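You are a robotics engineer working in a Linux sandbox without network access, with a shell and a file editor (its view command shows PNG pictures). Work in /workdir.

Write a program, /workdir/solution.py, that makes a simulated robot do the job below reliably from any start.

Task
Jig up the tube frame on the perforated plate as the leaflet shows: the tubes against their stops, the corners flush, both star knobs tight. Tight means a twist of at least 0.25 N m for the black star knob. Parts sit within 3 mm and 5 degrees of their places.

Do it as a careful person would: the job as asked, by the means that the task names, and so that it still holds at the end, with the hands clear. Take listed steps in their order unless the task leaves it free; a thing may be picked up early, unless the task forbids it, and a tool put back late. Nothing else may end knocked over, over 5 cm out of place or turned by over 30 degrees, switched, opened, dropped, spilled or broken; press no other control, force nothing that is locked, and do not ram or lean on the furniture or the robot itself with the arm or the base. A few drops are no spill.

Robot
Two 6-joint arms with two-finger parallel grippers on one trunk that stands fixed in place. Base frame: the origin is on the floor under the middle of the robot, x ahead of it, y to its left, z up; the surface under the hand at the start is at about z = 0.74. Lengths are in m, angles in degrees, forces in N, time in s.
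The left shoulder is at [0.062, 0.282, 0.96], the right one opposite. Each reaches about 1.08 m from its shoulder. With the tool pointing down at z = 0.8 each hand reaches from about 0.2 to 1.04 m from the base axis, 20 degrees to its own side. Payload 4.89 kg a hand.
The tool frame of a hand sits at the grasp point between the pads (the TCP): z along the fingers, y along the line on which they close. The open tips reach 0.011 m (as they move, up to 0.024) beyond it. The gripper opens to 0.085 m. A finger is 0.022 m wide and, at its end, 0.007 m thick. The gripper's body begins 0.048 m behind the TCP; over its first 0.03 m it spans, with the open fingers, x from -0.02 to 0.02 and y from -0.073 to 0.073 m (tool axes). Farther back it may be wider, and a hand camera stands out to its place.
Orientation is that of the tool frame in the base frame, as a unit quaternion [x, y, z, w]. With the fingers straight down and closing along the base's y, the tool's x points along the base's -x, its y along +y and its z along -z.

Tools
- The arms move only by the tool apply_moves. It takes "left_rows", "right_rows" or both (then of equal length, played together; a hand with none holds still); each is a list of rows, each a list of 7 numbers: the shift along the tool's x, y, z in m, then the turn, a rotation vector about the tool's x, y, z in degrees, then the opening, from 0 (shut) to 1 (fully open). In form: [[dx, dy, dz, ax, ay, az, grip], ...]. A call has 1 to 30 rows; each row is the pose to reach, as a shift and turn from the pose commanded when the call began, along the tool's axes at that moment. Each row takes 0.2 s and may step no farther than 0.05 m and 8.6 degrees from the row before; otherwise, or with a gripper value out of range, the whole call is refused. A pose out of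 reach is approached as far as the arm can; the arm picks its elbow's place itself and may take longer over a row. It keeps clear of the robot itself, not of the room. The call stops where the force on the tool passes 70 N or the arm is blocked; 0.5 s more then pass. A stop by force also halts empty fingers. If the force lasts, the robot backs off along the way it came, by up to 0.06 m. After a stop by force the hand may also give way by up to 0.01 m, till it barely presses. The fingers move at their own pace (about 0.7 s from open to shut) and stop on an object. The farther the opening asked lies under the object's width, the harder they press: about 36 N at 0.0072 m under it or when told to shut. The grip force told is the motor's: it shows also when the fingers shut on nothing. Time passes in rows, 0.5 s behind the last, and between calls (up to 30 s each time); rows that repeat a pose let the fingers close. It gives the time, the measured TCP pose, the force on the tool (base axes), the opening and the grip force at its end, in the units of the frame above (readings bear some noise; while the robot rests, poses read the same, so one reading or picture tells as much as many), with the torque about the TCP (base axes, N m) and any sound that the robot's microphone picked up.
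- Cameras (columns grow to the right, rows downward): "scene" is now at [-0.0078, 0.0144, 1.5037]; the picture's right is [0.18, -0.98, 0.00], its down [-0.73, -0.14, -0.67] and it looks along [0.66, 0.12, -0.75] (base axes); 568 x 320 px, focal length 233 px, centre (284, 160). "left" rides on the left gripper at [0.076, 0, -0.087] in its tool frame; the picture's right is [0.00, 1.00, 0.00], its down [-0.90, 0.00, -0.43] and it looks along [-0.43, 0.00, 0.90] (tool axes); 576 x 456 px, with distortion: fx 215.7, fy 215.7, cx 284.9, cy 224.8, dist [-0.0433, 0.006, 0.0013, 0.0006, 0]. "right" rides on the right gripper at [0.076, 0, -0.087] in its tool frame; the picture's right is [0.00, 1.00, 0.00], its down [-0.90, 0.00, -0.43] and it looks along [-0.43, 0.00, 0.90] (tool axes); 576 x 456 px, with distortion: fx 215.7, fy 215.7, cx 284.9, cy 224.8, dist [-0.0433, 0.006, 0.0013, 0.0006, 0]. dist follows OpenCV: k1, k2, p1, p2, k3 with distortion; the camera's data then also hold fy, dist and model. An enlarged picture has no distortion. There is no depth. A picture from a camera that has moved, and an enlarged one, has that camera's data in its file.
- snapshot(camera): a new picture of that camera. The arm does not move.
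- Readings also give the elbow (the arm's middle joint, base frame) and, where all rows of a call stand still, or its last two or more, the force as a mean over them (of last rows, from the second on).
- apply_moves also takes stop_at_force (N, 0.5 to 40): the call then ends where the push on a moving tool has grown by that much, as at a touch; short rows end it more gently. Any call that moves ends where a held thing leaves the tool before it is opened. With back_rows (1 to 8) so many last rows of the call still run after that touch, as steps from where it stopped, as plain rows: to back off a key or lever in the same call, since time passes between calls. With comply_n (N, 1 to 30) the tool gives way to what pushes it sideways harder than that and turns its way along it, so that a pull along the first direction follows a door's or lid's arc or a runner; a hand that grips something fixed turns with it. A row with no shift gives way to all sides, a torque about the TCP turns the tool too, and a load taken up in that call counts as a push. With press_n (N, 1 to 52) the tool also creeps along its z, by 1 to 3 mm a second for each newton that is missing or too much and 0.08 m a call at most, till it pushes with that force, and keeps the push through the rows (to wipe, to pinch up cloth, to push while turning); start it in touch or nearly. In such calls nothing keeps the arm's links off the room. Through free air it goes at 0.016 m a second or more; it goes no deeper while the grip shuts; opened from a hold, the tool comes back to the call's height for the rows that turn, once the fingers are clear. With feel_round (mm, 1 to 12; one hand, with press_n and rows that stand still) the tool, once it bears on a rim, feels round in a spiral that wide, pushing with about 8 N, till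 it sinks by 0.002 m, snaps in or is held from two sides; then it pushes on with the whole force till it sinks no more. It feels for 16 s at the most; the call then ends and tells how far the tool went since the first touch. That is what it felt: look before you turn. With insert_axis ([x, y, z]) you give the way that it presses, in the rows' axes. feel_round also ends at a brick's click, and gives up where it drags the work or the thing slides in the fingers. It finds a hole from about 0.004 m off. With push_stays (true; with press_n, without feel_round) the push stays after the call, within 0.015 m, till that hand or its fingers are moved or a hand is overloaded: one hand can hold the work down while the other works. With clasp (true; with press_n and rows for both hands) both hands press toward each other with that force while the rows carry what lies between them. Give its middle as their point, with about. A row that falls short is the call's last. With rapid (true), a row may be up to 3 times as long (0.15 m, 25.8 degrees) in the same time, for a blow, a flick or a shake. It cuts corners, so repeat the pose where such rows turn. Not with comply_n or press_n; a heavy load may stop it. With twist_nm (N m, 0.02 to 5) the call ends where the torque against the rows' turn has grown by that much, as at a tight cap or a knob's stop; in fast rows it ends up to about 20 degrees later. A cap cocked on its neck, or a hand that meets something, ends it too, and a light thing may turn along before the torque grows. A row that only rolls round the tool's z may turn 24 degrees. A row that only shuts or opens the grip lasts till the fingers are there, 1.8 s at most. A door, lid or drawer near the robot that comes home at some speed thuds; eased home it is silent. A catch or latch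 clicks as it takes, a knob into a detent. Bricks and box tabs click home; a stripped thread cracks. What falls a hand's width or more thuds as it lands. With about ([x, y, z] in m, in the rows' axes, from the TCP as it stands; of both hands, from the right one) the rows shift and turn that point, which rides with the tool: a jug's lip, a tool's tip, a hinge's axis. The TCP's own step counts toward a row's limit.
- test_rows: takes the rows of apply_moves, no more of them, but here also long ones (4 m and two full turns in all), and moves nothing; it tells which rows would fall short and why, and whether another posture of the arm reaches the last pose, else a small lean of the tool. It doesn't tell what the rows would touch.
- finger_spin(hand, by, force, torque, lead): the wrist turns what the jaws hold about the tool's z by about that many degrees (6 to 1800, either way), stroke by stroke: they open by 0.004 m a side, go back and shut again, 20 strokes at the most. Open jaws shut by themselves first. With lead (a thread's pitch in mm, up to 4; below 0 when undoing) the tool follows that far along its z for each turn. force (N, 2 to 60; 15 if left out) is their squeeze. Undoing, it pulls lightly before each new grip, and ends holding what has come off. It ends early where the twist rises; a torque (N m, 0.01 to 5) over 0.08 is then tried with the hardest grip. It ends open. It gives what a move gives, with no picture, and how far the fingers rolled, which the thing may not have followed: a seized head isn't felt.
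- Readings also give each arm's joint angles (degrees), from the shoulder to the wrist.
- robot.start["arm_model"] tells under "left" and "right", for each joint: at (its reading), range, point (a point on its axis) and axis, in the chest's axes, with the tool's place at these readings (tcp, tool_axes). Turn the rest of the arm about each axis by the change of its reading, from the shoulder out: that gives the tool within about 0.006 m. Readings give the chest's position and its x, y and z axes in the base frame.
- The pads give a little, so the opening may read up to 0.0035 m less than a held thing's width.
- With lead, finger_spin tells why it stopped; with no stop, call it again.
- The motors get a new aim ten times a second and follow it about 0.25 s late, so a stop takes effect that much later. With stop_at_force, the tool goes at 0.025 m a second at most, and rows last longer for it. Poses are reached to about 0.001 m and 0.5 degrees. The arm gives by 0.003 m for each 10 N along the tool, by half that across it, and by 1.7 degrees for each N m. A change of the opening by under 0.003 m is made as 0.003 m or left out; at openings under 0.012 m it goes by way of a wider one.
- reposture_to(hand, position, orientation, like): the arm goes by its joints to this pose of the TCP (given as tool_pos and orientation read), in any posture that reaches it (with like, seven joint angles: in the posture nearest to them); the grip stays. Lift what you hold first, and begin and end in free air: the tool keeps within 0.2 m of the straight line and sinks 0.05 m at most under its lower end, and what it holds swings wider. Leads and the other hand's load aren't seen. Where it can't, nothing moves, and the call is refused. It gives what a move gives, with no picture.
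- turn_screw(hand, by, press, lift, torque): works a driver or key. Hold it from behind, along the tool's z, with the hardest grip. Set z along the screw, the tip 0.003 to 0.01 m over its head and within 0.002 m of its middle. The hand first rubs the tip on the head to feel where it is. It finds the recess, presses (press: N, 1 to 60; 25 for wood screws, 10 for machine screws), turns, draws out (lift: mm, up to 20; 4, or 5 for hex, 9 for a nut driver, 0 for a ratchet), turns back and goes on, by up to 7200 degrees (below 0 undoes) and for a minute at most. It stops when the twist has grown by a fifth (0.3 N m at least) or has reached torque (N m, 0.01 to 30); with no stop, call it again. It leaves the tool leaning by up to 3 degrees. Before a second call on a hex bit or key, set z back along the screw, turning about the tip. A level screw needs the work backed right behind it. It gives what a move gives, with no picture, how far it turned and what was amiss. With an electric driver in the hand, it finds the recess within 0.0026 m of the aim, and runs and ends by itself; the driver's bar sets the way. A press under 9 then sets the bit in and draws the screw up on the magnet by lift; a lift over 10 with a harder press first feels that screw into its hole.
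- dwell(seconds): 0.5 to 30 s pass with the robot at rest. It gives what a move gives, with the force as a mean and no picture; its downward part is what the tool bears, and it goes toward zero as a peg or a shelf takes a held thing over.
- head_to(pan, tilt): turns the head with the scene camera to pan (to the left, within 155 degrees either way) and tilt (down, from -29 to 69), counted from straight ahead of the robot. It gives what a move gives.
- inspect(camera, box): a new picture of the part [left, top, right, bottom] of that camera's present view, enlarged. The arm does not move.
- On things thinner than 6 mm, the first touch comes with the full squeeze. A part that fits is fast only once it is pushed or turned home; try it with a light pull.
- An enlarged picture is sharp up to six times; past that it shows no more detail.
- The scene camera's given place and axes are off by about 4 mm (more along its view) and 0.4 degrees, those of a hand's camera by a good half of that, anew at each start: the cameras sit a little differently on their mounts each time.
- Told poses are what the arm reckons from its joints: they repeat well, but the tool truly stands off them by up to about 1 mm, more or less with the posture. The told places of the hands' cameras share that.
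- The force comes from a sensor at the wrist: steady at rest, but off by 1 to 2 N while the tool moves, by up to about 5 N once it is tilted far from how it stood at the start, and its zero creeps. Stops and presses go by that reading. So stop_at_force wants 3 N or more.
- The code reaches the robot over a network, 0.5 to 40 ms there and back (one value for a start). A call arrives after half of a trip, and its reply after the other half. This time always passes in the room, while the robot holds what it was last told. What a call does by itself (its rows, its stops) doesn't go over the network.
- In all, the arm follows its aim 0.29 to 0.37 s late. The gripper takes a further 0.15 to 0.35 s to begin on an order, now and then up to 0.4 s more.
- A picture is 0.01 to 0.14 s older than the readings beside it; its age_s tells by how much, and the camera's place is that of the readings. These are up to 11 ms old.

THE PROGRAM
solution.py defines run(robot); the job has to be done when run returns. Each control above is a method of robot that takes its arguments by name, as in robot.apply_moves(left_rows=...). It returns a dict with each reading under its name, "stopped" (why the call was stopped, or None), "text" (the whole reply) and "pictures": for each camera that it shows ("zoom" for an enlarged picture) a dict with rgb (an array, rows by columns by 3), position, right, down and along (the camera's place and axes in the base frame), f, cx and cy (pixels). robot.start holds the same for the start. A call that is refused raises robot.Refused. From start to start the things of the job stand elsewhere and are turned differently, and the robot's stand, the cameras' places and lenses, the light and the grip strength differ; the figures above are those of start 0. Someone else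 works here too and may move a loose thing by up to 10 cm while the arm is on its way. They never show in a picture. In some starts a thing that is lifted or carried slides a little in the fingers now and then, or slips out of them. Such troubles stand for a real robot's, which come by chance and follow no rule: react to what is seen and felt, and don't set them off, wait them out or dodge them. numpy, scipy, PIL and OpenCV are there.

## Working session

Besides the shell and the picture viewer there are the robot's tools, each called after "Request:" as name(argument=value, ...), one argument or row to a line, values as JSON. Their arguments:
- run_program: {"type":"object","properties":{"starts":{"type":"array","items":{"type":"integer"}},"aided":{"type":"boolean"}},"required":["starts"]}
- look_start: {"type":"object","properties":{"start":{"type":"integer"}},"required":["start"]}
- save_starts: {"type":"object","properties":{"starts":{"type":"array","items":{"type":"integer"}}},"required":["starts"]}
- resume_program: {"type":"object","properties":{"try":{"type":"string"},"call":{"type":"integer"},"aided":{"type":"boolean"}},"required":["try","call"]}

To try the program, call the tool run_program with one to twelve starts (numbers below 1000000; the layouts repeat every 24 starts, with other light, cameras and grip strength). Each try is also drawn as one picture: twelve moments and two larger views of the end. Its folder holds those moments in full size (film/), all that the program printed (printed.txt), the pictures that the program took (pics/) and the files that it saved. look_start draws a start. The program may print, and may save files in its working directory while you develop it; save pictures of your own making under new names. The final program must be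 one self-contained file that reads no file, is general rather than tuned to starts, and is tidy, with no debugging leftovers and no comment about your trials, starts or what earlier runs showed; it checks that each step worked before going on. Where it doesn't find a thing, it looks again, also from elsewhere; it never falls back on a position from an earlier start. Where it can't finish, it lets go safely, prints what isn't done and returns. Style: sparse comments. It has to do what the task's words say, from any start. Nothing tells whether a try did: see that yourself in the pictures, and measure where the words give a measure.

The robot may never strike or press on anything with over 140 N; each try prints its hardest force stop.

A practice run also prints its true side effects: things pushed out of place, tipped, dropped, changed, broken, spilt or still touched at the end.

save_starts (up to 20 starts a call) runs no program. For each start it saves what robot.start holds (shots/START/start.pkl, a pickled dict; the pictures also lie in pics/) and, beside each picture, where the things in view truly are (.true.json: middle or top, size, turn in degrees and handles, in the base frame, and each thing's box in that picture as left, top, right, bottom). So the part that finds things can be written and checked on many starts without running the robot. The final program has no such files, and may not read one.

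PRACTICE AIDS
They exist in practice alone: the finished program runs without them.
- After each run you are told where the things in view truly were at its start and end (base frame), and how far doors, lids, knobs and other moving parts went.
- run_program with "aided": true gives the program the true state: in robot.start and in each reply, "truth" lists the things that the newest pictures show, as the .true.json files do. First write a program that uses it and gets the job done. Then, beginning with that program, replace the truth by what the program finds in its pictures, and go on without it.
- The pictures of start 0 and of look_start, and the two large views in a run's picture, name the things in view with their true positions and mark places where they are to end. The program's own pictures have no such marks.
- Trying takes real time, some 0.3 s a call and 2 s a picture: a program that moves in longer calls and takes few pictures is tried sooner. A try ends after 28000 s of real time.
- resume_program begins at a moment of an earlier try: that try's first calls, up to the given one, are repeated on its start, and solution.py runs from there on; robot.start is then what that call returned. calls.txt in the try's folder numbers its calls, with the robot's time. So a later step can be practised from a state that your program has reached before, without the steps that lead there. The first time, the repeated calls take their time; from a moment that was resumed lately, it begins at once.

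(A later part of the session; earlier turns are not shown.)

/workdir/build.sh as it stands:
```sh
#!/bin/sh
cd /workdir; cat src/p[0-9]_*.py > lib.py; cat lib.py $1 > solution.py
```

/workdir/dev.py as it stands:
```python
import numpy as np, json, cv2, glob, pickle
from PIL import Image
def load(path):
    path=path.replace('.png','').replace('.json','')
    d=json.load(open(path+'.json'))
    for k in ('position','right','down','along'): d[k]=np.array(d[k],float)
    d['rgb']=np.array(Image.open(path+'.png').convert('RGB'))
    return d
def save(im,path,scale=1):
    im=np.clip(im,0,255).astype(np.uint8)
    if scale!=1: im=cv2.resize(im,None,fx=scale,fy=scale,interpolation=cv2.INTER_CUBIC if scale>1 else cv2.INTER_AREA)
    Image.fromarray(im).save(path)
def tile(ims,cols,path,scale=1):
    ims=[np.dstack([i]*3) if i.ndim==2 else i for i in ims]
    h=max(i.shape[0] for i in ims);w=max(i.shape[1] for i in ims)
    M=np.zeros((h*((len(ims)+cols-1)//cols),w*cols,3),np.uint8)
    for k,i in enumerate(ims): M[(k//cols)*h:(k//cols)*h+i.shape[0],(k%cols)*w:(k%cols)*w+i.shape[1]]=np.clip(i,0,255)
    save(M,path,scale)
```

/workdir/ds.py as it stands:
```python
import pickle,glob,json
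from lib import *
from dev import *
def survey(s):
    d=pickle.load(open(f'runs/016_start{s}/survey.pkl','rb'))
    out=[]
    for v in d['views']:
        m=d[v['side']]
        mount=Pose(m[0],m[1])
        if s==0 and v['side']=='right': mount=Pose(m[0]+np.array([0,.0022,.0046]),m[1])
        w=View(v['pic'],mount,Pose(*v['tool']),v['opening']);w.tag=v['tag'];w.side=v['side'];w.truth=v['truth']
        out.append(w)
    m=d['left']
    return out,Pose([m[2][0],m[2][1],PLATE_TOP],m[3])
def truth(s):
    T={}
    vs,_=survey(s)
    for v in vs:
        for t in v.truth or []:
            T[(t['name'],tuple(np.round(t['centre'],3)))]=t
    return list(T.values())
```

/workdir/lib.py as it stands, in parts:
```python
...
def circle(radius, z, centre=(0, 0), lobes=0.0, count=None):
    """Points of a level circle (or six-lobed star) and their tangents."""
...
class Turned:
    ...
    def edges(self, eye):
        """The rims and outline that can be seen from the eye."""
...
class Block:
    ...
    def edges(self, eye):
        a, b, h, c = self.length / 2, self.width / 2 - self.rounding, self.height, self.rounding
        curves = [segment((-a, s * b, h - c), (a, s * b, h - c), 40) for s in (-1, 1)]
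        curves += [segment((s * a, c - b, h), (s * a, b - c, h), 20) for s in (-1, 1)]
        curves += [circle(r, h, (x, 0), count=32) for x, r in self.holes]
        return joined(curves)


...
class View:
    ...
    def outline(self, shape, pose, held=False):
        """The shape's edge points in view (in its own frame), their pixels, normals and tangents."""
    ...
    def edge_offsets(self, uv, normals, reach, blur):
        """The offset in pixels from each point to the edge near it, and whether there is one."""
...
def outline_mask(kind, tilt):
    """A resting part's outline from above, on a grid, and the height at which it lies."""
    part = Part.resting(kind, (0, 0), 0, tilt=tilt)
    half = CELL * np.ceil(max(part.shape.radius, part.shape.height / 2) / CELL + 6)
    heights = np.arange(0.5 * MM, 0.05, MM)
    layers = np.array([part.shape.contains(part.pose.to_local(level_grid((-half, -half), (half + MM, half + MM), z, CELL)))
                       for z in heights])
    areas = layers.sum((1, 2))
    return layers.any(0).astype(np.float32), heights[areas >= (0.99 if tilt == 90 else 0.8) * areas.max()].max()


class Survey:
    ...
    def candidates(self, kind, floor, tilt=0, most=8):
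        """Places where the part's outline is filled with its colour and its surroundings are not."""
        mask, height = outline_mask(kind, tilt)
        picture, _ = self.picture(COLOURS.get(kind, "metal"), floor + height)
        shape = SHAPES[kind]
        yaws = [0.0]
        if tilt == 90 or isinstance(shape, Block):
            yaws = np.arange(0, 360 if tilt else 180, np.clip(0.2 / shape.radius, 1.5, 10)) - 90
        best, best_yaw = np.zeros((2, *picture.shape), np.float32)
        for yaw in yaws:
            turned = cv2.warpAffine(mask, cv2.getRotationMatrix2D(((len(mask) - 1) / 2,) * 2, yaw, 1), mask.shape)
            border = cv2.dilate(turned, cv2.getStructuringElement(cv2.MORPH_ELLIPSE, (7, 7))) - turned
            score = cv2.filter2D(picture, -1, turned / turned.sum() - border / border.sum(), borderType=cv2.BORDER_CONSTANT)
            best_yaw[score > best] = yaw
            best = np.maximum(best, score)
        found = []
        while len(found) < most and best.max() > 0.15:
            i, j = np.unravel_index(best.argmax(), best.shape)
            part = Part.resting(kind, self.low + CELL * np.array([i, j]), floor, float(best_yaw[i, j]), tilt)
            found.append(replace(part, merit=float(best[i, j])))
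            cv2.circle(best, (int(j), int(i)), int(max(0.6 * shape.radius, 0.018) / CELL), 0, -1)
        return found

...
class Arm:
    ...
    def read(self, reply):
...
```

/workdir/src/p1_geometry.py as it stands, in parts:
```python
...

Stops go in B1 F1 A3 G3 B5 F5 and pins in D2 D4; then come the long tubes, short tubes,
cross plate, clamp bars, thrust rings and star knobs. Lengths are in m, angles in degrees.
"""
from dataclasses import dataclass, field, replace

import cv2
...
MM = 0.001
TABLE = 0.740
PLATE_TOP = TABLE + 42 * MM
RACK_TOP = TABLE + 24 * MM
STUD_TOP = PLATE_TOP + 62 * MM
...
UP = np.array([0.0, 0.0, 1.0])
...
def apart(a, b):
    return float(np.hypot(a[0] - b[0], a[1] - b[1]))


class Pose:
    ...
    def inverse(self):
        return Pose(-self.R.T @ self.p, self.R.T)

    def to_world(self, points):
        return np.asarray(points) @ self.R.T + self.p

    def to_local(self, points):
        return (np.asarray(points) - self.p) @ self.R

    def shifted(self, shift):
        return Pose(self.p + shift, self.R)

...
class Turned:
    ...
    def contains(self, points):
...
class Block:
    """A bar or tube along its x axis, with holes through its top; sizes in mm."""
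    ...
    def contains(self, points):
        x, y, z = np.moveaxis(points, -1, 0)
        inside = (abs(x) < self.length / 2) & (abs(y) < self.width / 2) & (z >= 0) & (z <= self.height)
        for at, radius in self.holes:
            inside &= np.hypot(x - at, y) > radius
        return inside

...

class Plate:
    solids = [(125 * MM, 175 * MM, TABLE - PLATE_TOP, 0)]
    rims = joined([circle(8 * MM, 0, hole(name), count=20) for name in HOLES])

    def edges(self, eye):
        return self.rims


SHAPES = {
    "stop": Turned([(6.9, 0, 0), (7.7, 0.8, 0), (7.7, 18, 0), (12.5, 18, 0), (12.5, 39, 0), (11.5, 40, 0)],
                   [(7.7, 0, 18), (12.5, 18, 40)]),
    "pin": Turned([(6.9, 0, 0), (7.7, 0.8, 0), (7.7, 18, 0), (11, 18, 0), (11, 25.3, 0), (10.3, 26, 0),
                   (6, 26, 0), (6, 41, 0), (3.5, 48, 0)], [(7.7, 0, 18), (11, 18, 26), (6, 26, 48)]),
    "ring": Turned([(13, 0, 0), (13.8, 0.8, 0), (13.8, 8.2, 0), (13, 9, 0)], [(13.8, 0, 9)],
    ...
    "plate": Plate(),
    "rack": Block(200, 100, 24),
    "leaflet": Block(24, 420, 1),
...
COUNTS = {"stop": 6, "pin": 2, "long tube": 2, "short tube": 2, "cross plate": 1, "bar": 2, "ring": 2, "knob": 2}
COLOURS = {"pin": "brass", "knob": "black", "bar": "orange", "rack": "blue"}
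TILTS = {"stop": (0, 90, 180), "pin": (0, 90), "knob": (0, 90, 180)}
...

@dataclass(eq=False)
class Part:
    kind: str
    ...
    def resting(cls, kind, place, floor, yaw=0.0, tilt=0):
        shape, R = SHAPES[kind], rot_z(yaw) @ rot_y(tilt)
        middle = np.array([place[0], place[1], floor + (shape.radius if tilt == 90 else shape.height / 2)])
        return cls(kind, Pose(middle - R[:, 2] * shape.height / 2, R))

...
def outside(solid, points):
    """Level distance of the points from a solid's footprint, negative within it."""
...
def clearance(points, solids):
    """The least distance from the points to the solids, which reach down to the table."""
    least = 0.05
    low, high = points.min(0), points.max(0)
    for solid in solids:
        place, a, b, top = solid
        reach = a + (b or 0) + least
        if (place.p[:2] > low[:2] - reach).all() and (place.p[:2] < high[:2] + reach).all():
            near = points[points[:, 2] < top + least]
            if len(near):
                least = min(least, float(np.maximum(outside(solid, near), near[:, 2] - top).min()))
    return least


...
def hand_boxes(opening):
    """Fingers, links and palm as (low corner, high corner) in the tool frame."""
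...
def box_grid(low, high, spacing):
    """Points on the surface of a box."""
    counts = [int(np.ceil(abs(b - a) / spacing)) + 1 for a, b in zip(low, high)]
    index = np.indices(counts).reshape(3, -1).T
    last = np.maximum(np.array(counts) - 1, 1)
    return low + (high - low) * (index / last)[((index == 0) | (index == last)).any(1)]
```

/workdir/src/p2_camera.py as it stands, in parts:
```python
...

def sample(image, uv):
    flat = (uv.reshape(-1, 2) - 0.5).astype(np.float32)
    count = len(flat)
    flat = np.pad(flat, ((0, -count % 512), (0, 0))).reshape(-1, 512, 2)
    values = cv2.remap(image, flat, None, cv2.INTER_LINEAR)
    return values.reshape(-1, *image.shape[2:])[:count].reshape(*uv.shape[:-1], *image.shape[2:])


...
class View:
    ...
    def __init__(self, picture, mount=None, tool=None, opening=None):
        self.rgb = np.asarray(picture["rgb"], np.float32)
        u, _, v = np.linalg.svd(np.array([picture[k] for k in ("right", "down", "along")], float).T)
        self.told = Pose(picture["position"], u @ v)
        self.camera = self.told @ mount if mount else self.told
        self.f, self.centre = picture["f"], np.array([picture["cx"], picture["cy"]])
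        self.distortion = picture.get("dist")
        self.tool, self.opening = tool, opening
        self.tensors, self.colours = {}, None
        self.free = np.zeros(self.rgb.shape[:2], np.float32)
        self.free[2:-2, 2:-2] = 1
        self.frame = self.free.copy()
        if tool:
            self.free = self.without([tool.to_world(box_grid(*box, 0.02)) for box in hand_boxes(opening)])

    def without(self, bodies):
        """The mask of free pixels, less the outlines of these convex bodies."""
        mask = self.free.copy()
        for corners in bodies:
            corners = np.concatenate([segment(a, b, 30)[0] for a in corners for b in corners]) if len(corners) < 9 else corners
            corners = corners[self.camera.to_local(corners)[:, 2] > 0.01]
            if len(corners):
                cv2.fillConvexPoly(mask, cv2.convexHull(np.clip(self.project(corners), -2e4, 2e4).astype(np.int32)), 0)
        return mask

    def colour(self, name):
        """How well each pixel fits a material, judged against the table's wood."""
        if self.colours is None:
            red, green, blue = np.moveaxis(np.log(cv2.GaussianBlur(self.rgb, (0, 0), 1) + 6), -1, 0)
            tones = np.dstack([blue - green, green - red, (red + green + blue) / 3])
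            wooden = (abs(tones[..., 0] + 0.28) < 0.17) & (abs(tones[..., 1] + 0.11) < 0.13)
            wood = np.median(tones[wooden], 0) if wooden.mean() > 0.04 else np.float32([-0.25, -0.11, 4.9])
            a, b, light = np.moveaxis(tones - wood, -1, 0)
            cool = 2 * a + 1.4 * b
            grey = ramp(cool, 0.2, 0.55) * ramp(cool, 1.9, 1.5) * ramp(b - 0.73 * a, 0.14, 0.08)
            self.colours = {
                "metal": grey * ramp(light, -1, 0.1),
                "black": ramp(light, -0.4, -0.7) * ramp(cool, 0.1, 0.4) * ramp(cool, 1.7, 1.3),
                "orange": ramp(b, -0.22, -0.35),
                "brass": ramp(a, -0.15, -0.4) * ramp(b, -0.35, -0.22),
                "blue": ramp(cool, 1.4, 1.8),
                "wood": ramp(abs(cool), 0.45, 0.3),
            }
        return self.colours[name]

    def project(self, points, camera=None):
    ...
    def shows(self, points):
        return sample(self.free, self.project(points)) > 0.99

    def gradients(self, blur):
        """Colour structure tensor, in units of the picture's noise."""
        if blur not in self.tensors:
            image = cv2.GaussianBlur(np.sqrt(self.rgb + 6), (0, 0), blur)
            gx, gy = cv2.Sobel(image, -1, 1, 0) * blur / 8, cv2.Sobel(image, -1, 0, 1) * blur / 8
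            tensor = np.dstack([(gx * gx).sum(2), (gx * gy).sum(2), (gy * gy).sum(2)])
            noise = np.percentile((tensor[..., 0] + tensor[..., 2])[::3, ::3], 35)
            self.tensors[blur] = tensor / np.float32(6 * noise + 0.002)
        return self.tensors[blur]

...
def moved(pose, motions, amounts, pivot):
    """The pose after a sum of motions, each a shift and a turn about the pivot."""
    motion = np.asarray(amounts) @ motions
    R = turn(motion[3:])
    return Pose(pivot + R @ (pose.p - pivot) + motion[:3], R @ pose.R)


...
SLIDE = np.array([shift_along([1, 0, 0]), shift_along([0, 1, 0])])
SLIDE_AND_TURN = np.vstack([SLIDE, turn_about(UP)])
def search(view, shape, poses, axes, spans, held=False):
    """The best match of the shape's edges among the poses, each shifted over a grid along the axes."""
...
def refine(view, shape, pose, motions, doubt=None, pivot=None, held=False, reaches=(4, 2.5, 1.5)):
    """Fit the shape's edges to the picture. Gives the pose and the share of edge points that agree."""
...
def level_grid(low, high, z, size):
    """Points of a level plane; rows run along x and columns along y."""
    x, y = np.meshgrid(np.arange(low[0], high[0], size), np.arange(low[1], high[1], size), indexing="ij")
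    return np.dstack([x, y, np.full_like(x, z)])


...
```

```bash
cd /workdir && python - <<'E'
p='src/p1_geometry.py';s=open(p).read()
s=s.replace('''from dataclasses import dataclass, field, replace
''','''import copy
from dataclasses import dataclass, replace
from functools import cache
''')
s=s.replace('''    """The least distance from the points to the solids, which reach down to the table."""''','''    """The least gap between the points and the solids; a gap above a solid counts fourfold."""''')
s=s.replace('''            near = points[points[:, 2] < top + least]
''','''            near = points[points[:, 2] < top + max(least, 0) / 4]
''')
s=s.replace("near[:, 2] - top).min()","4 * (near[:, 2] - top)).min()")
s=s.replace("reach = a + (b or 0) + least","reach = a + (b or 0) + max(least, 0)")
s=s.replace('"rack": Block(200, 100, 24)','"rack": Block(198, 98, 24)')
open(p,'w').write(s)
p='src/p2_camera.py';s=open(p).read()
a=s.index("        if tool:\n            self.free = self.without");b=s.index("    def colour(self")
s=s[:a]+'''        if tool:
            self.free = self.without([tool.to_world(box_grid(*box, 0.02)) for box in hand_boxes(opening)]).free

    def without(self, bodies):
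        """The same view with the outlines of these convex bodies (sets of points) left out."""
        view = copy.copy(self)
        view.free = self.free.copy()
        for points in bodies:
            points = points[self.camera.to_local(points)[:, 2] > 0.01]
            if len(points):
                pixels = np.clip(self.project(points), -2e4, 2e4).astype(np.int32)
                cv2.fillConvexPoly(view.free, cv2.convexHull(pixels), 0)
        return view

'''+s[b:]
s=s.replace("self.tensors, self.colours = {}, None","self.tensors, self.colours = {}, {}")
s=s.replace("        if self.colours is None:\n","        if not self.colours:\n").replace("            self.colours = {\n                \"metal\"","            self.colours |= {\n                \"metal\"")
open(p,'w').write(s)
p='src/p1_geometry.py';s=open(p).read()
a=s.index("TENT = ");b=s.index("@dataclass(eq=False)\nclass Part")
s=s[:a]+'''GRID_SLAB = 0

'''[:0]+"\n\n"+s[b:]
s=s.replace('''

class Plate:
    solids = [(125 * MM, 175 * MM, TABLE - PLATE_TOP, 0)]
''','''

class Plate:
''')
open(p,'w').write(s)
E
cat > src/p3_finding.py <<'E'


# ---------------------------------------------------------------- finding things

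CELL = 2 * MM
BY_SIZE = ("long tube", "cross plate", "bar", "short tube", "knob", "ring", "pin", "stop")


@cache
def outline_mask(kind, tilt):
    """A resting part's outline from above, on a grid, and the height at which it lies."""
    part = Part.resting(kind, (0, 0), 0, tilt=tilt)
    half = CELL * np.ceil(max(part.shape.radius, part.shape.height / 2) / CELL + 6)
    heights = np.arange(0.5 * MM, 0.05, MM)
    grids = [level_grid((-half, -half), (half + MM, half + MM), z, CELL) for z in heights]
    layers = np.array([part.shape.contains(part.pose.to_local(grid)) for grid in grids])
    areas = layers.sum((1, 2))
    height = heights[areas >= (0.99 if tilt == 90 else 0.8) * areas.max()].max()
    return layers.any(0).astype(np.float32), height


def filled(view, part):
    """How well nearly all of the part's face has its colour."""
    mask, height = outline_mask(part.kind, part.tilt)
    cells = np.argwhere(cv2.erode(mask, np.ones((3, 3))) > 0) - (len(mask) - 1) / 2
    level = Part.resting(part.kind, (0, 0), 0, tilt=part.tilt).pose
    face = (part.pose @ level.inverse()).to_world(np.c_[cells * CELL, np.full(len(cells), height)])
    seen = view.shows(face)
    if seen.mean() < 0.3:
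        return 0.0
    return float(np.percentile(sample(view.colour(COLOURS.get(part.kind, "metal")), view.project(face[seen])), 12))


def confirmed(view, part, span):
    """The resting part fitted to the edges within span of its place, or None if it isn't there."""
    shape, pivot = part.shape, part.middle
    if part.tilt == 90 or isinstance(shape, Block):
        motions, yaws = SLIDE_AND_TURN, np.array([-1, 0, 1]) * min(span / shape.radius * 20, 6)
    elif part.kind == "knob":
        motions, yaws = SLIDE_AND_TURN, np.arange(0, 60, 10)
    else:
        motions, yaws = SLIDE, [0]
    poses = [moved(part.pose, SLIDE_AND_TURN, [0, 0, yaw], pivot) for yaw in yaws]
    _, pose = search(view, shape, poses, np.eye(3)[:2], (span, span))
    pose, agree = refine(view, shape, pose, motions, pivot=pivot, reaches=(3, 2, 1.5))
    part = replace(part, pose=pose, merit=agree)
    return part if agree > (0.6 if isinstance(shape, Block) else 0.3) and filled(view, part) > 0.25 else None


def overlap(a, b):
    return min(outside(solid, a.skin(0.01)).min() for solid in b.solids()) < -5 * MM


class Survey:
    """Views of a level patch, searched as one picture from above."""

    def __init__(self, views, low, high):
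        self.views, self.low, self.high = views, low, high

    def picture(self, colour, z):
        grid = level_grid(self.low, self.high, z, CELL)
        total, weights = np.zeros((2, *grid.shape[:2]), np.float32)
        for view in self.views:
            uv = view.project(grid)
            weight = (sample(view.free, uv) > 0.99) / np.linalg.norm(grid - view.camera.p, axis=2) ** 8
            total += weight * sample(view.colour(colour), uv)
            weights += weight
        return total / np.maximum(weights, 1e-9)

    def candidates(self, kind, floor, tilt=0, most=1):
        """Places where the part's outline is filled with its colour and its surroundings are not."""
        mask, height = outline_mask(kind, tilt)
        picture = self.picture(COLOURS.get(kind, "metal"), floor + height)
        shape, yaws = SHAPES[kind], [0.0]
        if tilt == 90 or isinstance(shape, Block):
            yaws = np.arange(0, 360 if tilt else 180, np.clip(0.2 / shape.radius, 1.5, 10)) - 90
        best, best_yaw = np.zeros((2, *picture.shape), np.float32)
        for yaw in yaws:
            turned = cv2.warpAffine(mask, cv2.getRotationMatrix2D(((len(mask) - 1) / 2,) * 2, yaw, 1), mask.shape)
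            border = cv2.dilate(turned, cv2.getStructuringElement(cv2.MORPH_ELLIPSE, (7, 7))) - turned
            kernel = turned / turned.sum() - border / border.sum()
            score = cv2.filter2D(picture, -1, kernel, borderType=cv2.BORDER_REPLICATE)
            best_yaw[score > best] = yaw
            best = np.maximum(best, score)
        grid, found = level_grid(self.low, self.high, floor, CELL), []
        while len(found) < most and best.max() > 0.12:
            at = np.unravel_index(best.argmax(), best.shape)
            part = replace(Part.resting(kind, grid[at], floor, float(best_yaw[at]), tilt), merit=float(best[at]))
            found.append(part)
            for solid in part.solids():
                best[outside(solid, grid) < 6 * MM] = 0
        return found

    def best_view(self, part):
        skin = part.skin(0.01)
        return max(self.views, key=lambda v: v.shows(skin).mean() ** 4 / np.linalg.norm(v.camera.p - part.middle) ** 2)

    def parts(self, wanted, floor, taken, rack=None):
        """Up to the wanted number of each kind, on the floor or in the rack, clear of the parts taken."""
        found = []
        for kind in BY_SIZE:
            fits = []
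            for tilt in TILTS.get(kind, (0,)) if wanted[kind] > 0 else ():
                for guess in self.candidates(kind, floor, tilt, wanted[kind] + 8):
                    if rack and outside(rack.solids()[0], guess.middle) < -5 * MM:
                        sunk = 18 * MM if kind in ("stop", "pin") and tilt == 0 else 0
                        guess.pose = guess.pose.shifted(UP * (RACK_TOP - floor - sunk))
                    if not any(overlap(guess, other) for other in taken + found):
                        part = confirmed(self.best_view(guess), guess, 6 * MM)
                        fits += [replace(part, merit=part.merit * guess.merit)] if part else []
            for part in sorted(fits, key=lambda part: -part.merit):
                if sum(p.kind == kind for p in found) < wanted[kind] and not any(overlap(part, p) for p in found):
                    found.append(part)
        return found


class Bench:
    """What stands on the table."""

    def __init__(self, plate):
        self.plate = plate
        self.leaflet = self.rack = None
        self.loose, self.placed = [], []
        self.bare = np.zeros((0, 3))

    def plate_box(self, half_x, half_y, top, at=(0, 0, 0)):
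        return self.plate @ Pose(np.array(at) * MM), half_x * MM, half_y and half_y * MM, top

    @property
    def slab(self):
        return self.plate_box(125, 175, PLATE_TOP)

    def fixtures(self):
        solids = [self.slab] + ([] if self.rack is None else self.rack.solids())
        for y in (-1, 1):
            solids += [self.plate_box(147, 16, TABLE + 8 * MM, (0, y * 125, 0)),
                       self.plate_box(5, None, STUD_TOP, (0, y * 100, 0)),
                       self.plate_box(9.5, None, PLATE_TOP + 10 * MM, (0, y * 100, 0))]
        for share in np.arange(0, 1, 1 / 15) if self.leaflet else ():
            ridge = self.leaflet.pose @ Pose([0.083, 0, 0])
            solids.append((ridge, 0.003 + 0.095 * (1 - share), 0.213, TABLE + 0.285 * (share + 1 / 15)))
        return solids

    def solids(self, but=None):
        return self.fixtures() + [solid for part in self.loose + self.placed if part is not but for solid in part.solids()]

    def unobstructed(self, view, floor=TABLE):
        """The view without the leaflet and, for things on the table, without the plate."""
        bodies = []
        if floor < PLATE_TOP:
            boxes = [((-125, -175, -14), (125, 175, 0)), ((-147, 109, -42), (147, 141, -36)),
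                     ((-147, -141, -42), (147, -109, -36))]
            bodies += [self.plate.to_world(box_grid(*np.array(box) * MM, 0.02)) for box in boxes]
        if self.leaflet:
            tent = box_grid(np.array([-0.1, -0.214, 0]), np.array([0.1, 0.214, 0]), 0.01)
            tent[:, 2] = 0.29 * (1 - abs(tent[:, 0]) / 0.1)
            bodies.append(self.leaflet.pose.to_world(tent + [0.083, 0, 0]))
        return view.without(bodies)

    def survey(self, views, floor=TABLE):
        spans = np.array([[-0.25, -0.68], [0.45, 0.68]] if floor < PLATE_TOP else [[-0.16, -0.2], [0.16, 0.2]])
        return Survey([self.unobstructed(view, floor) for view in views], *(self.plate.p[:2] + spans))

    def missing(self):
        return {kind: count - sum(p.kind == kind for p in self.loose + self.placed) for kind, count in COUNTS.items()}

    def take_stock(self, views):
        """Find the leaflet, the rack, the loose parts and the bare spots of the table."""
        self.leaflet, self.loose = None, []
        behind = self.survey(views)
        behind.low = behind.low + [0.36, 0]
        for leaflet in behind.candidates("leaflet", TABLE):
            self.leaflet = leaflet
        table = self.survey(views)
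        for rack in table.candidates("rack", TABLE):
            self.rack = confirmed(table.best_view(rack), rack, 5 * MM) or rack
        self.loose = table.parts(self.missing(), TABLE, [], self.rack)
        if any(self.missing().values()):
            self.loose += self.survey(views, PLATE_TOP).parts(self.missing(), PLATE_TOP, self.placed + self.loose)
        room = cv2.distanceTransform(np.pad(table.picture("wood", TABLE) > 0.5, 1).astype(np.uint8), cv2.DIST_L2, 3)
        self.bare = level_grid(table.low, table.high, TABLE, CELL)[::10, ::10][room[1:-1:10, 1:-1:10] * CELL > 0.035]
E
sh build.sh && cat > t_find.py <<'E'
from ds import *
import time,sys
NAME={'silver stop':'stop','brass locating pin':'pin','long square tube':'long tube','short square tube':'short tube','orange clamp bar':'bar','thrust ring':'ring','drilled cross plate':'cross plate','black star knob':'knob'}
for s in map(int,sys.argv[1:]):
    vs,p=survey(s);T=truth(s);t=time.time()
    B=Bench(p);B.take_stock(vs)
    pickle.dump(B,open(f'v/bench{s}.pkl','wb'))
    l=B.leaflet;R=B.rack
    print(s,f'{time.time()-t:.0f}s leaflet',(l.pose.p-p.p).round(3)[:2],round(l.pose.yaw,1),round(l.merit,2),'rack',(R.pose.p-p.p).round(4)[:2],round(R.pose.yaw,1),round(R.merit,2),'bare',len(B.bare),{k:v for k,v in B.missing().items() if v})
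    row=[]
    for f in B.loose:
        d=min([apart(t['centre'],f.middle) for t in T if NAME[t['name']]==f.kind and abs(t['tilt']-f.tilt)<20]+[.099])
        row.append(f'{f.kind[:2]}{f.tilt or ""} {f.merit:.2f}'+(f'[{d*1e3:.1f}]' if d<.01 else '?'))
    print('   ',*row)
E
(python t_find.py 0 1 2 3 4 5 > v/o1 2>&1 & python t_find.py 6 7 8 9 10 11 > v/o2 2>&1; wait; cat v/o1 v/o2)
```

```text
0 12s leaflet [ 0.242 -0.034] -15.0 0.43 rack [-0.048  0.24 ] 0.5 0.5 bare 649 {'long tube': 2}
    cr 0.72[5.2] ba 0.68[0.4] ba 0.49[1.6] sh 0.71[4.1] sh 0.69[3.4] kn 0.41? kn 0.38? ri 0.49[1.5] ri 0.45[1.0] pi 0.56[0.8] pi 0.42[1.4] st 0.50[4.0] st 0.49[1.0] st 0.40[0.8] st 0.36[0.4] st 0.35[0.6] st 0.30[0.1]
1 11s leaflet [ 0.42  -0.662] -90.0 0.54 rack [-0.05   0.252] 0.5 0.56 bare 648 {}
    lo 0.78[1.1] lo 0.73[1.5] cr 0.75? ba 0.70[0.5] ba 0.64[0.4] sh 0.78[2.4] sh 0.73[2.3] kn 0.56? kn 0.54? ri 0.57[0.7] ri 0.47[1.6] pi 0.35[0.5] pi 0.26[2.1] st 0.60[0.8] st 0.41[0.7] st 0.40[0.4] st 0.37[0.5] st 0.32[0.8] st 0.29[0.9]
2 11s leaflet [ 0.224 -0.032] -4.5 0.44 rack [-0.05   0.252] 0.5 0.56 bare 653 {'long tube': 2}
    cr 0.52? ba 0.76[2.0] ba 0.71[1.1] sh 0.64[0.9] sh 0.49? kn 0.54? kn 0.48? ri 0.68[1.5] ri 0.55[2.9] pi 0.44[3.0] pi 0.26[0.6] st 0.56[0.6] st 0.56[1.3] st 0.55[1.2] st 0.50[2.0] st 0.47[1.6] st 0.42[2.7]
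3 10s leaflet [ 0.21  -0.084] -6.0 0.45 rack [-0.05   0.254] -1.3 0.57 bare 586 {}
    lo 0.63[1.1] lo 0.51[1.1] cr 0.66? ba 0.63[0.6] ba 0.50[0.3] sh 0.78[0.8] sh 0.63[0.4] kn 0.51? kn 0.47? ri 0.53[0.3] ri 0.46[0.8] pi 0.62[0.9] pi 0.44[0.2] st 0.54[1.1] st 0.49[0.5] st 0.47[0.4] st 0.45[0.7] st 0.40[0.3] st 0.34[0.1]
4 10s leaflet [ 0.204 -0.046] 6.0 0.42 rack [-0.05   0.254] -1.3 0.54 bare 657 {}
    lo 0.80[1.0] lo 0.78[1.2] cr 0.77? ba 0.74[0.5] ba 0.72[1.3] sh 0.83[0.5] sh 0.77[1.4] kn 0.51? kn 0.50? ri 0.64[1.0] ri 0.62[0.8] pi 0.59[1.4] pi 0.39[0.5] st 0.62[0.9] st 0.58[0.5] st 0.54[0.3] st 0.43[0.2] st90 0.36[1.5] st 0.36[1.7]
5 10s leaflet [0.21  0.018] -1.5 0.45 rack [-0.05   0.252] 0.5 0.55 bare 590 {}
    lo 0.72[1.2] lo 0.62[1.8] cr 0.80? ba 0.68[1.5] ba 0.66[0.8] sh 0.67[1.5] sh 0.55[2.3] kn 0.49? kn 0.41? ri 0.48[1.5] ri 0.48[0.7] pi 0.57[1.2] pi 0.33[0.8] st 0.52[2.0] st 0.49[1.4] st 0.48[0.1] st 0.47[0.4] st 0.40[1.1] st 0.28[0.9]
6 12s leaflet [ 0.24  -0.024] -3.0 0.46 rack [-0.05   0.254] 0.5 0.67 bare 644 {'bar': 1}
    lo 0.64[0.8] lo 0.55[1.3] cr 0.68? ba 0.56[0.6] sh 0.73[2.2] sh 0.71[1.7] kn 0.56? kn 0.42? ri 0.43[1.7] ri 0.40[1.2] pi 0.51[1.0] pi 0.36[0.8] st 0.46[1.1] st 0.43[0.4] st 0.36[0.9] st 0.36[1.5] st 0.36[1.0] st 0.33[1.0]
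7 11s leaflet [0.226 0.02 ] -6.0 0.44 rack [-0.05   0.252] 0.5 0.54 bare 626 {}
    lo 0.78[0.4] lo 0.76[1.3] cr 0.70? ba 0.72[0.3] ba 0.57[2.0] sh 0.75[0.7] sh 0.71[1.2] kn 0.44? kn 0.37? ri 0.56[2.2] ri 0.49[1.8] pi 0.42[1.3] pi 0.37[0.8] st 0.52[1.0] st 0.47[1.2] st 0.46[1.3] st 0.45[1.0] st 0.44[0.8] st 0.38[1.1]
8 10s leaflet [ 0.204 -0.006] 0.0 0.47 rack [-0.05   0.252] 0.5 0.57 bare 629 {'pin': 1}
    lo 0.79[1.1] lo 0.66[1.1] cr 0.80? ba 0.74[2.0] ba 0.64[2.2] sh 0.81[1.1] sh 0.78[0.6] kn 0.55? kn 0.45? ri 0.63[1.9] ri 0.56[2.0] pi 0.55[1.9] st 0.60[1.5] st 0.56[1.4] st 0.54[1.7] st 0.49[1.3] st 0.36[1.3] st90 0.30[1.5]
9 11s leaflet [ 0.232 -0.008] -1.5 0.43 rack [-0.05   0.254] 0.5 0.67 bare 612 {'bar': 1}
    lo 0.71[1.5] lo 0.70[0.3] cr 0.70? ba 0.68[1.2] sh 0.72[0.7] sh 0.70[1.1] kn 0.50? kn 0.49? ri 0.59[0.8] ri 0.52[0.9] pi 0.68[0.8] pi 0.38[0.5] st 0.53[0.8] st 0.49[0.3] st 0.43[0.8] st 0.42[0.9] st 0.40[0.3] st 0.38[0.9]
10 10s leaflet [ 0.246 -0.06 ] 7.5 0.44 rack [-0.05   0.254] -1.3 0.52 bare 633 {}
    lo 0.76[0.1] lo 0.72[0.5] cr 0.73? ba 0.65[1.1] ba 0.62[0.7] sh 0.70[0.4] sh 0.70[0.8] kn 0.47? kn 0.40? ri 0.51[0.5] ri 0.48[0.2] pi 0.50[1.0] pi 0.45[1.0] st 0.50[1.3] st 0.42[0.7] st 0.35[0.7] st 0.34[0.4] st 0.29[0.7] st180 0.18?
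11 10s leaflet [ 0.226 -0.09 ] 0.0 0.44 rack [-0.05   0.252] 0.5 0.57 bare 672 {}
    lo 0.80[0.6] lo 0.80[0.7] cr 0.83? ba 0.79[0.8] ba 0.69[0.5] sh 0.80[0.4] sh 0.80[0.9] kn 0.51? kn 0.42? ri 0.56[0.3] ri 0.48[1.0] pi 0.46[1.0] pi 0.38[0.9] st 0.69[0.4] st 0.57[0.5] st 0.55[0.2] st 0.53[0.3] st 0.51[0.2] st 0.47[0.4]
```

```bash
cd /workdir && cat >> ds.py <<'E'
def overlay(v,shape,pose,held=False,margin=20,size=380):
    pts,uv,n,_=v.outline(shape,pose,held)
    allp=v.project(pose.to_world(shape.edges(pose.to_local(v.camera.p))[0]))
    c=(allp.min(0)+allp.max(0))/2;h=(allp.max(0)-allp.min(0)).max()/2+margin;k=size/(2*h)
    M=np.array([[k,0,size/2-k*(c[0]-.5)],[0,k,size/2-k*(c[1]-.5)]])
    im=cv2.warpAffine(v.rgb*(0.75+.25*v.free[...,None]),M,(size,size),flags=cv2.INTER_CUBIC)
    im=np.ascontiguousarray(np.clip(im,0,255).astype(np.uint8))
    if len(uv):
        off,f=v.edge_offsets(uv,n,1.5,1)
        for q,o,g in zip(uv,off,f):
            q=(q-c)*k+size/2
            cv2.circle(im,(int(round(q[0])),int(round(q[1]))),1,(0,255,0) if g and abs(o)<1.2 else (255,0,0),-1)
    return im
E
cat > t1.py <<'E'
from ds import *
import lib
ims=[]
for s,kind,xy,tilt in ((0,'long tube',(.673,-.115),0),(0,'long tube',(.66,-.196),0),(2,'long tube',(.688,-.203),0),(2,'long tube',(.708,-.277),0),(6,'bar',(.66,.613),0),(9,'bar',(.874,.566),0),(8,'pin',(.854,.225),0),(10,'stop',(.509,.287),90)):
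    vs,p=survey(s);B=pickle.load(open(f'v/bench{s}.pkl','rb'))
    S=B.survey(vs)
    c=min(S.candidates(kind,TABLE,tilt,12),key=lambda c:apart(c.middle,xy))
    v=S.best_view(c)
    out={}
    r0=lib.refine
    def r(*a,**k):
        out['r']=r0(*a,**k);return out['r']
    lib.refine=r;f=confirmed(v,c,.006);lib.refine=r0
    print(s,kind,c.middle,c.pose.yaw,c.merit,out['r'][1],filled(v,replace(c,pose=out['r'][0])),v.tag,v.side,v.camera.p.round(2))
    ims.append(overlay(v,c.shape,out['r'][0],size=450))
tile(ims,4,'v/a.png')
E
python t1.py
```

```text
0 long tube [ 0.67877737 -0.11586382  0.7525    ] -10.5 0.7090164422988892 0.45 0.7900494337081909 survey right [ 0.62 -0.14  1.08]
0 long tube [ 0.66277737 -0.19586382  0.7525    ] 0.0 0.815217137336731 0.5 0.9424593448638916 survey right [ 0.62 -0.14  1.08]
2 long tube [ 0.68668655 -0.20404438  0.7525    ] 7.499999999999999 0.7778567671775818 0.5443037974683544 0.889710009098053 survey right [ 0.62 -0.24  1.09]
2 long tube [ 0.70668655 -0.27604438  0.7525    ] 1.5000000000000002 0.7488964200019836 0.55 0.969415545463562 survey right [ 0.62 -0.24  1.09]
6 bar [0.66140768 0.61014284 0.746     ] -73.02250671386719 0.8640568256378174 0.6481481481481481 1.0 survey left [0.66 0.56 1.09]
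9 bar [0.87341753 0.56862535 0.746     ] 55.5213737487793 0.7755339741706848 0.8703703703703703 1.0 survey left [0.83 0.51 1.09]
8 pin [0.8563758  0.22679194 0.764     ] 0.0 0.7078940868377686 0.7619047619047619 0.18873029947280884 survey left [0.86 0.26 1.08]
10 stop [0.50660241 0.28711214 0.7525    ] 180.0 0.7183278203010559 0.27848101265822783 0.9871527552604675 survey left [0.61 0.24 1.09]
```

View /workdir/v/a.png

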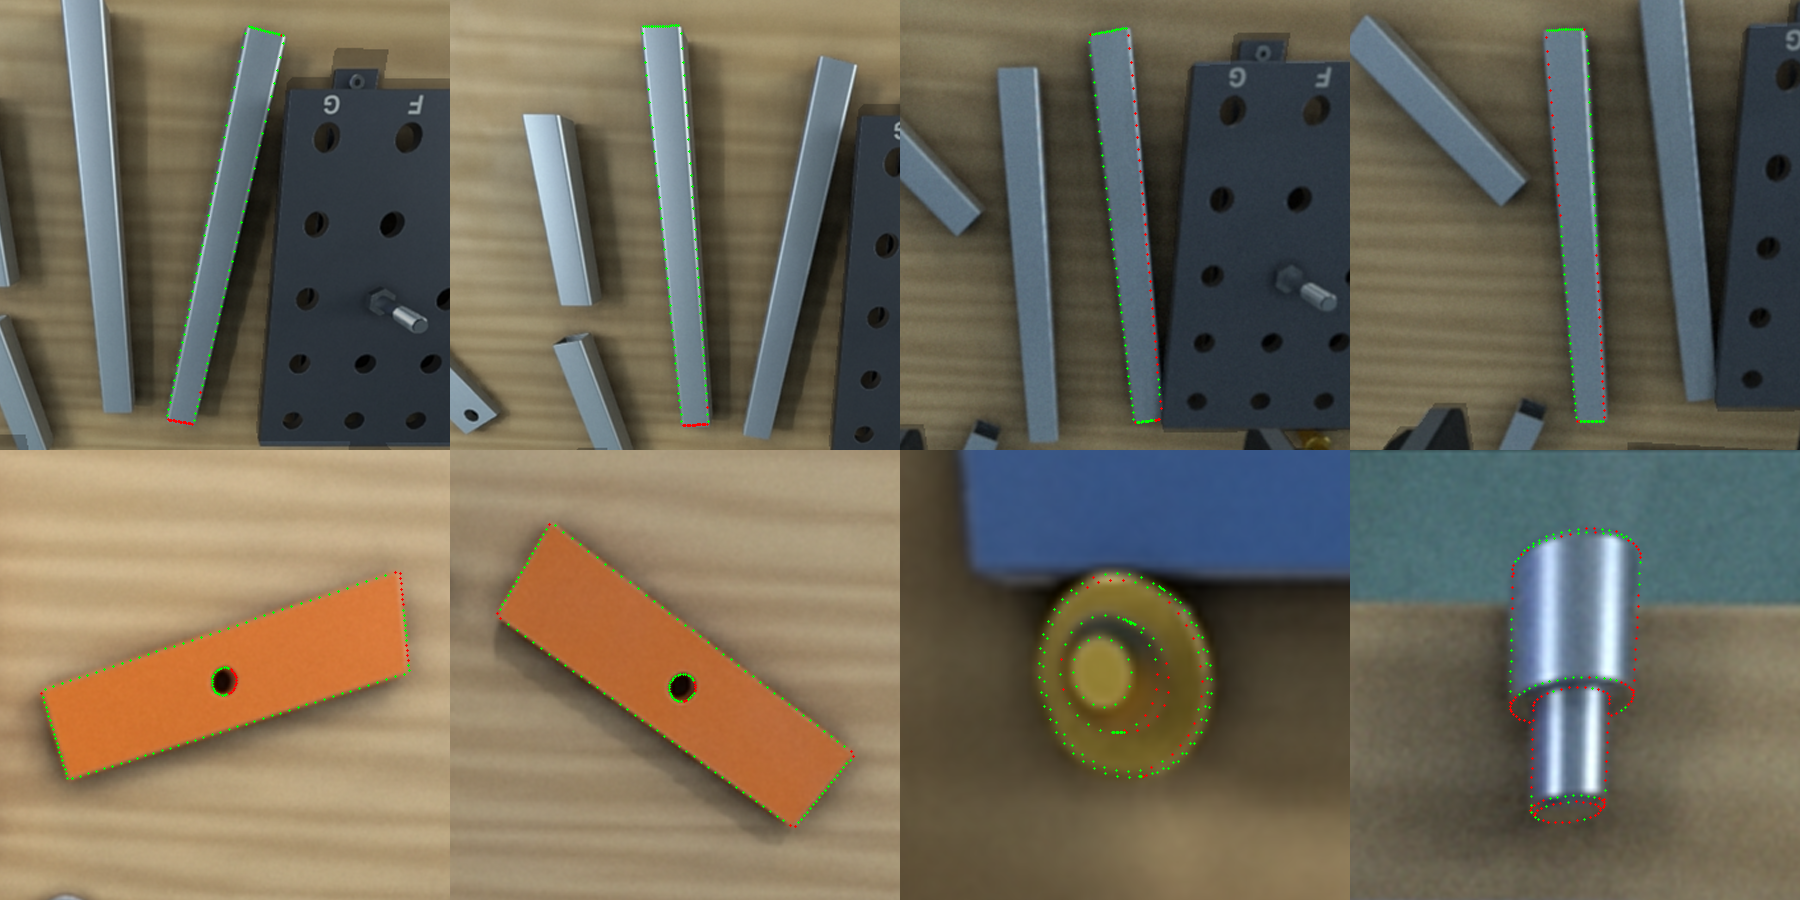

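```bash
cd /workdir && python - <<'E'
p='src/p2_camera.py';s=open(p).read()
s=s.replace('''            image = cv2.GaussianBlur(np.sqrt(self.rgb + 6), (0, 0), blur)
''','''            rgb = cv2.GaussianBlur(self.rgb, (0, 0), blur)
            hues = np.diff(np.log(rgb + 25), axis=2)
            image = np.dstack([np.sqrt(rgb.mean(2) + 6), HUE_WEIGHT * hues])
''')
s=s.replace('''def sample(image''','''HUE_WEIGHT = 9


def sample(image''')
open(p,'w').write(s)
p='src/p3_finding.py';s=open(p).read()
s=s.replace('''    return float(np.percentile(sample(view.colour(COLOURS.get(part.kind, "metal")), view.project(face[seen])), 12))''','''    colour = COLOURS.get(part.kind, "metal")
    return float(np.percentile(sample(view.colour(colour), view.project(face[seen])), 12 if colour == "metal" else 30))''')
s=s.replace("agree > (0.6 if isinstance(shape, Block) else 0.3)","agree > (0.35 if isinstance(shape, Block) else 0.2)")
s=s.replace("merit=part.merit * guess.merit)","merit=(part.merit + 0.3) * guess.merit ** 2)")
s=s.replace('''        behind = self.survey(views)
        behind.low = behind.low + [0.36, 0]
''','''        behind = Survey([self.unobstructed(view) for view in views], *(self.plate.p[:2] + [[0.12, -0.45], [0.4, 0.45]]))
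''')
open(p,'w').write(s)
E
sh build.sh; cat > t2.py <<'E'
from ds import *
import lib,sys
from collections import defaultdict
NAME={'silver stop':'stop','brass locating pin':'pin','long square tube':'long tube','short square tube':'short tube','orange clamp bar':'bar','thrust ring':'ring','drilled cross plate':'cross plate','black star knob':'knob'}
for w in (2,5,9,15):
  lib.HUE_WEIGHT=w;R=defaultdict(list)
  for s in range(1,12):
    vs,p=survey(s);B=pickle.load(open(f'v/bench{s}.pkl','rb'));B.leaflet=None if s==1 else B.leaflet
    S=B.survey(vs)
    for t in truth(s):
        k=NAME[t['name']];tilt=90*round(t['tilt']/90)
        if k=='cross plate':continue
        c=Part.resting(k,np.array(t['centre'][:2])+[.002,-.001],TABLE if tilt else t['foot_top_z'][0],t['yaw']+(90 if k=='bar' or tilt else 0),tilt)
        if tilt: c=min([Part.resting(k,t['centre'],TABLE,t['yaw']+a,90) for a in(90,-90)],key=lambda c:c.pose.R[0,2])
        out={};r0=lib.refine
        def r(*a,**kk):
            out['r']=r0(*a,**kk);return out['r']
        v=S.best_view(c)
        lib.refine=r;f=confirmed(v,c,.006);lib.refine=r0
        f2=replace(c,pose=out['r'][0])
        R[k+str(tilt or '')].append((out['r'][1],apart(f2.middle,t['centre'])*1e3,filled(v,f2)))
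  print(w,*[f'{k}: a {np.min(x,0)[0]:.2f}/{np.mean(x,0)[0]:.2f} e {np.mean(x,0)[1]:.2f}/{np.max(x,0)[1]:.1f} f {np.min(x,0)[2]:.2f} |' for k,x in R.items()])
E
python t2.py
```

```text
2 stop: a 0.36/0.60 e 0.89/2.7 f 0.72 | pin: a 0.43/0.61 e 1.16/3.1 f 0.88 | long tube: a 0.50/0.82 e 1.04/2.2 f 0.74 | short tube: a 0.50/0.91 e 1.11/2.3 f 0.75 | bar: a 0.54/0.80 e 1.05/2.2 f 1.00 | ring: a 0.51/0.70 e 1.17/2.9 f 0.73 | stop90: a 0.29/0.39 e 1.26/1.6 f 0.97 |
5 stop: a 0.36/0.60 e 0.88/2.8 f 0.72 | pin: a 0.51/0.67 e 1.10/2.9 f 0.94 | long tube: a 0.47/0.78 e 1.07/2.3 f 0.74 | short tube: a 0.50/0.89 e 1.16/2.7 f 0.75 | bar: a 0.52/0.83 e 1.14/2.3 f 1.00 | ring: a 0.43/0.70 e 1.22/3.0 f 0.73 | stop90: a 0.24/0.36 e 1.27/1.5 f 0.97 |
9 stop: a 0.33/0.58 e 0.92/2.8 f 0.72 | pin: a 0.45/0.67 e 1.08/2.7 f 0.94 | long tube: a 0.46/0.69 e 1.11/2.5 f 0.74 | short tube: a 0.50/0.84 e 1.23/2.8 f 0.75 | bar: a 0.39/0.75 e 1.20/2.3 f 1.00 | ring: a 0.57/0.69 e 1.35/3.0 f 0.73 | stop90: a 0.25/0.35 e 1.23/1.6 f 0.98 |
15 stop: a 0.30/0.55 e 1.08/2.8 f 0.72 | pin: a 0.41/0.66 e 1.07/2.8 f 0.94 | long tube: a 0.46/0.56 e 1.18/2.7 f 0.74 | short tube: a 0.47/0.65 e 1.36/3.0 f 0.75 | bar: a 0.42/0.69 e 1.41/3.7 f 1.00 | ring: a 0.52/0.65 e 1.35/3.2 f 0.73 | stop90: a 0.24/0.33 e 1.23/1.6 f 0.97 |
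```

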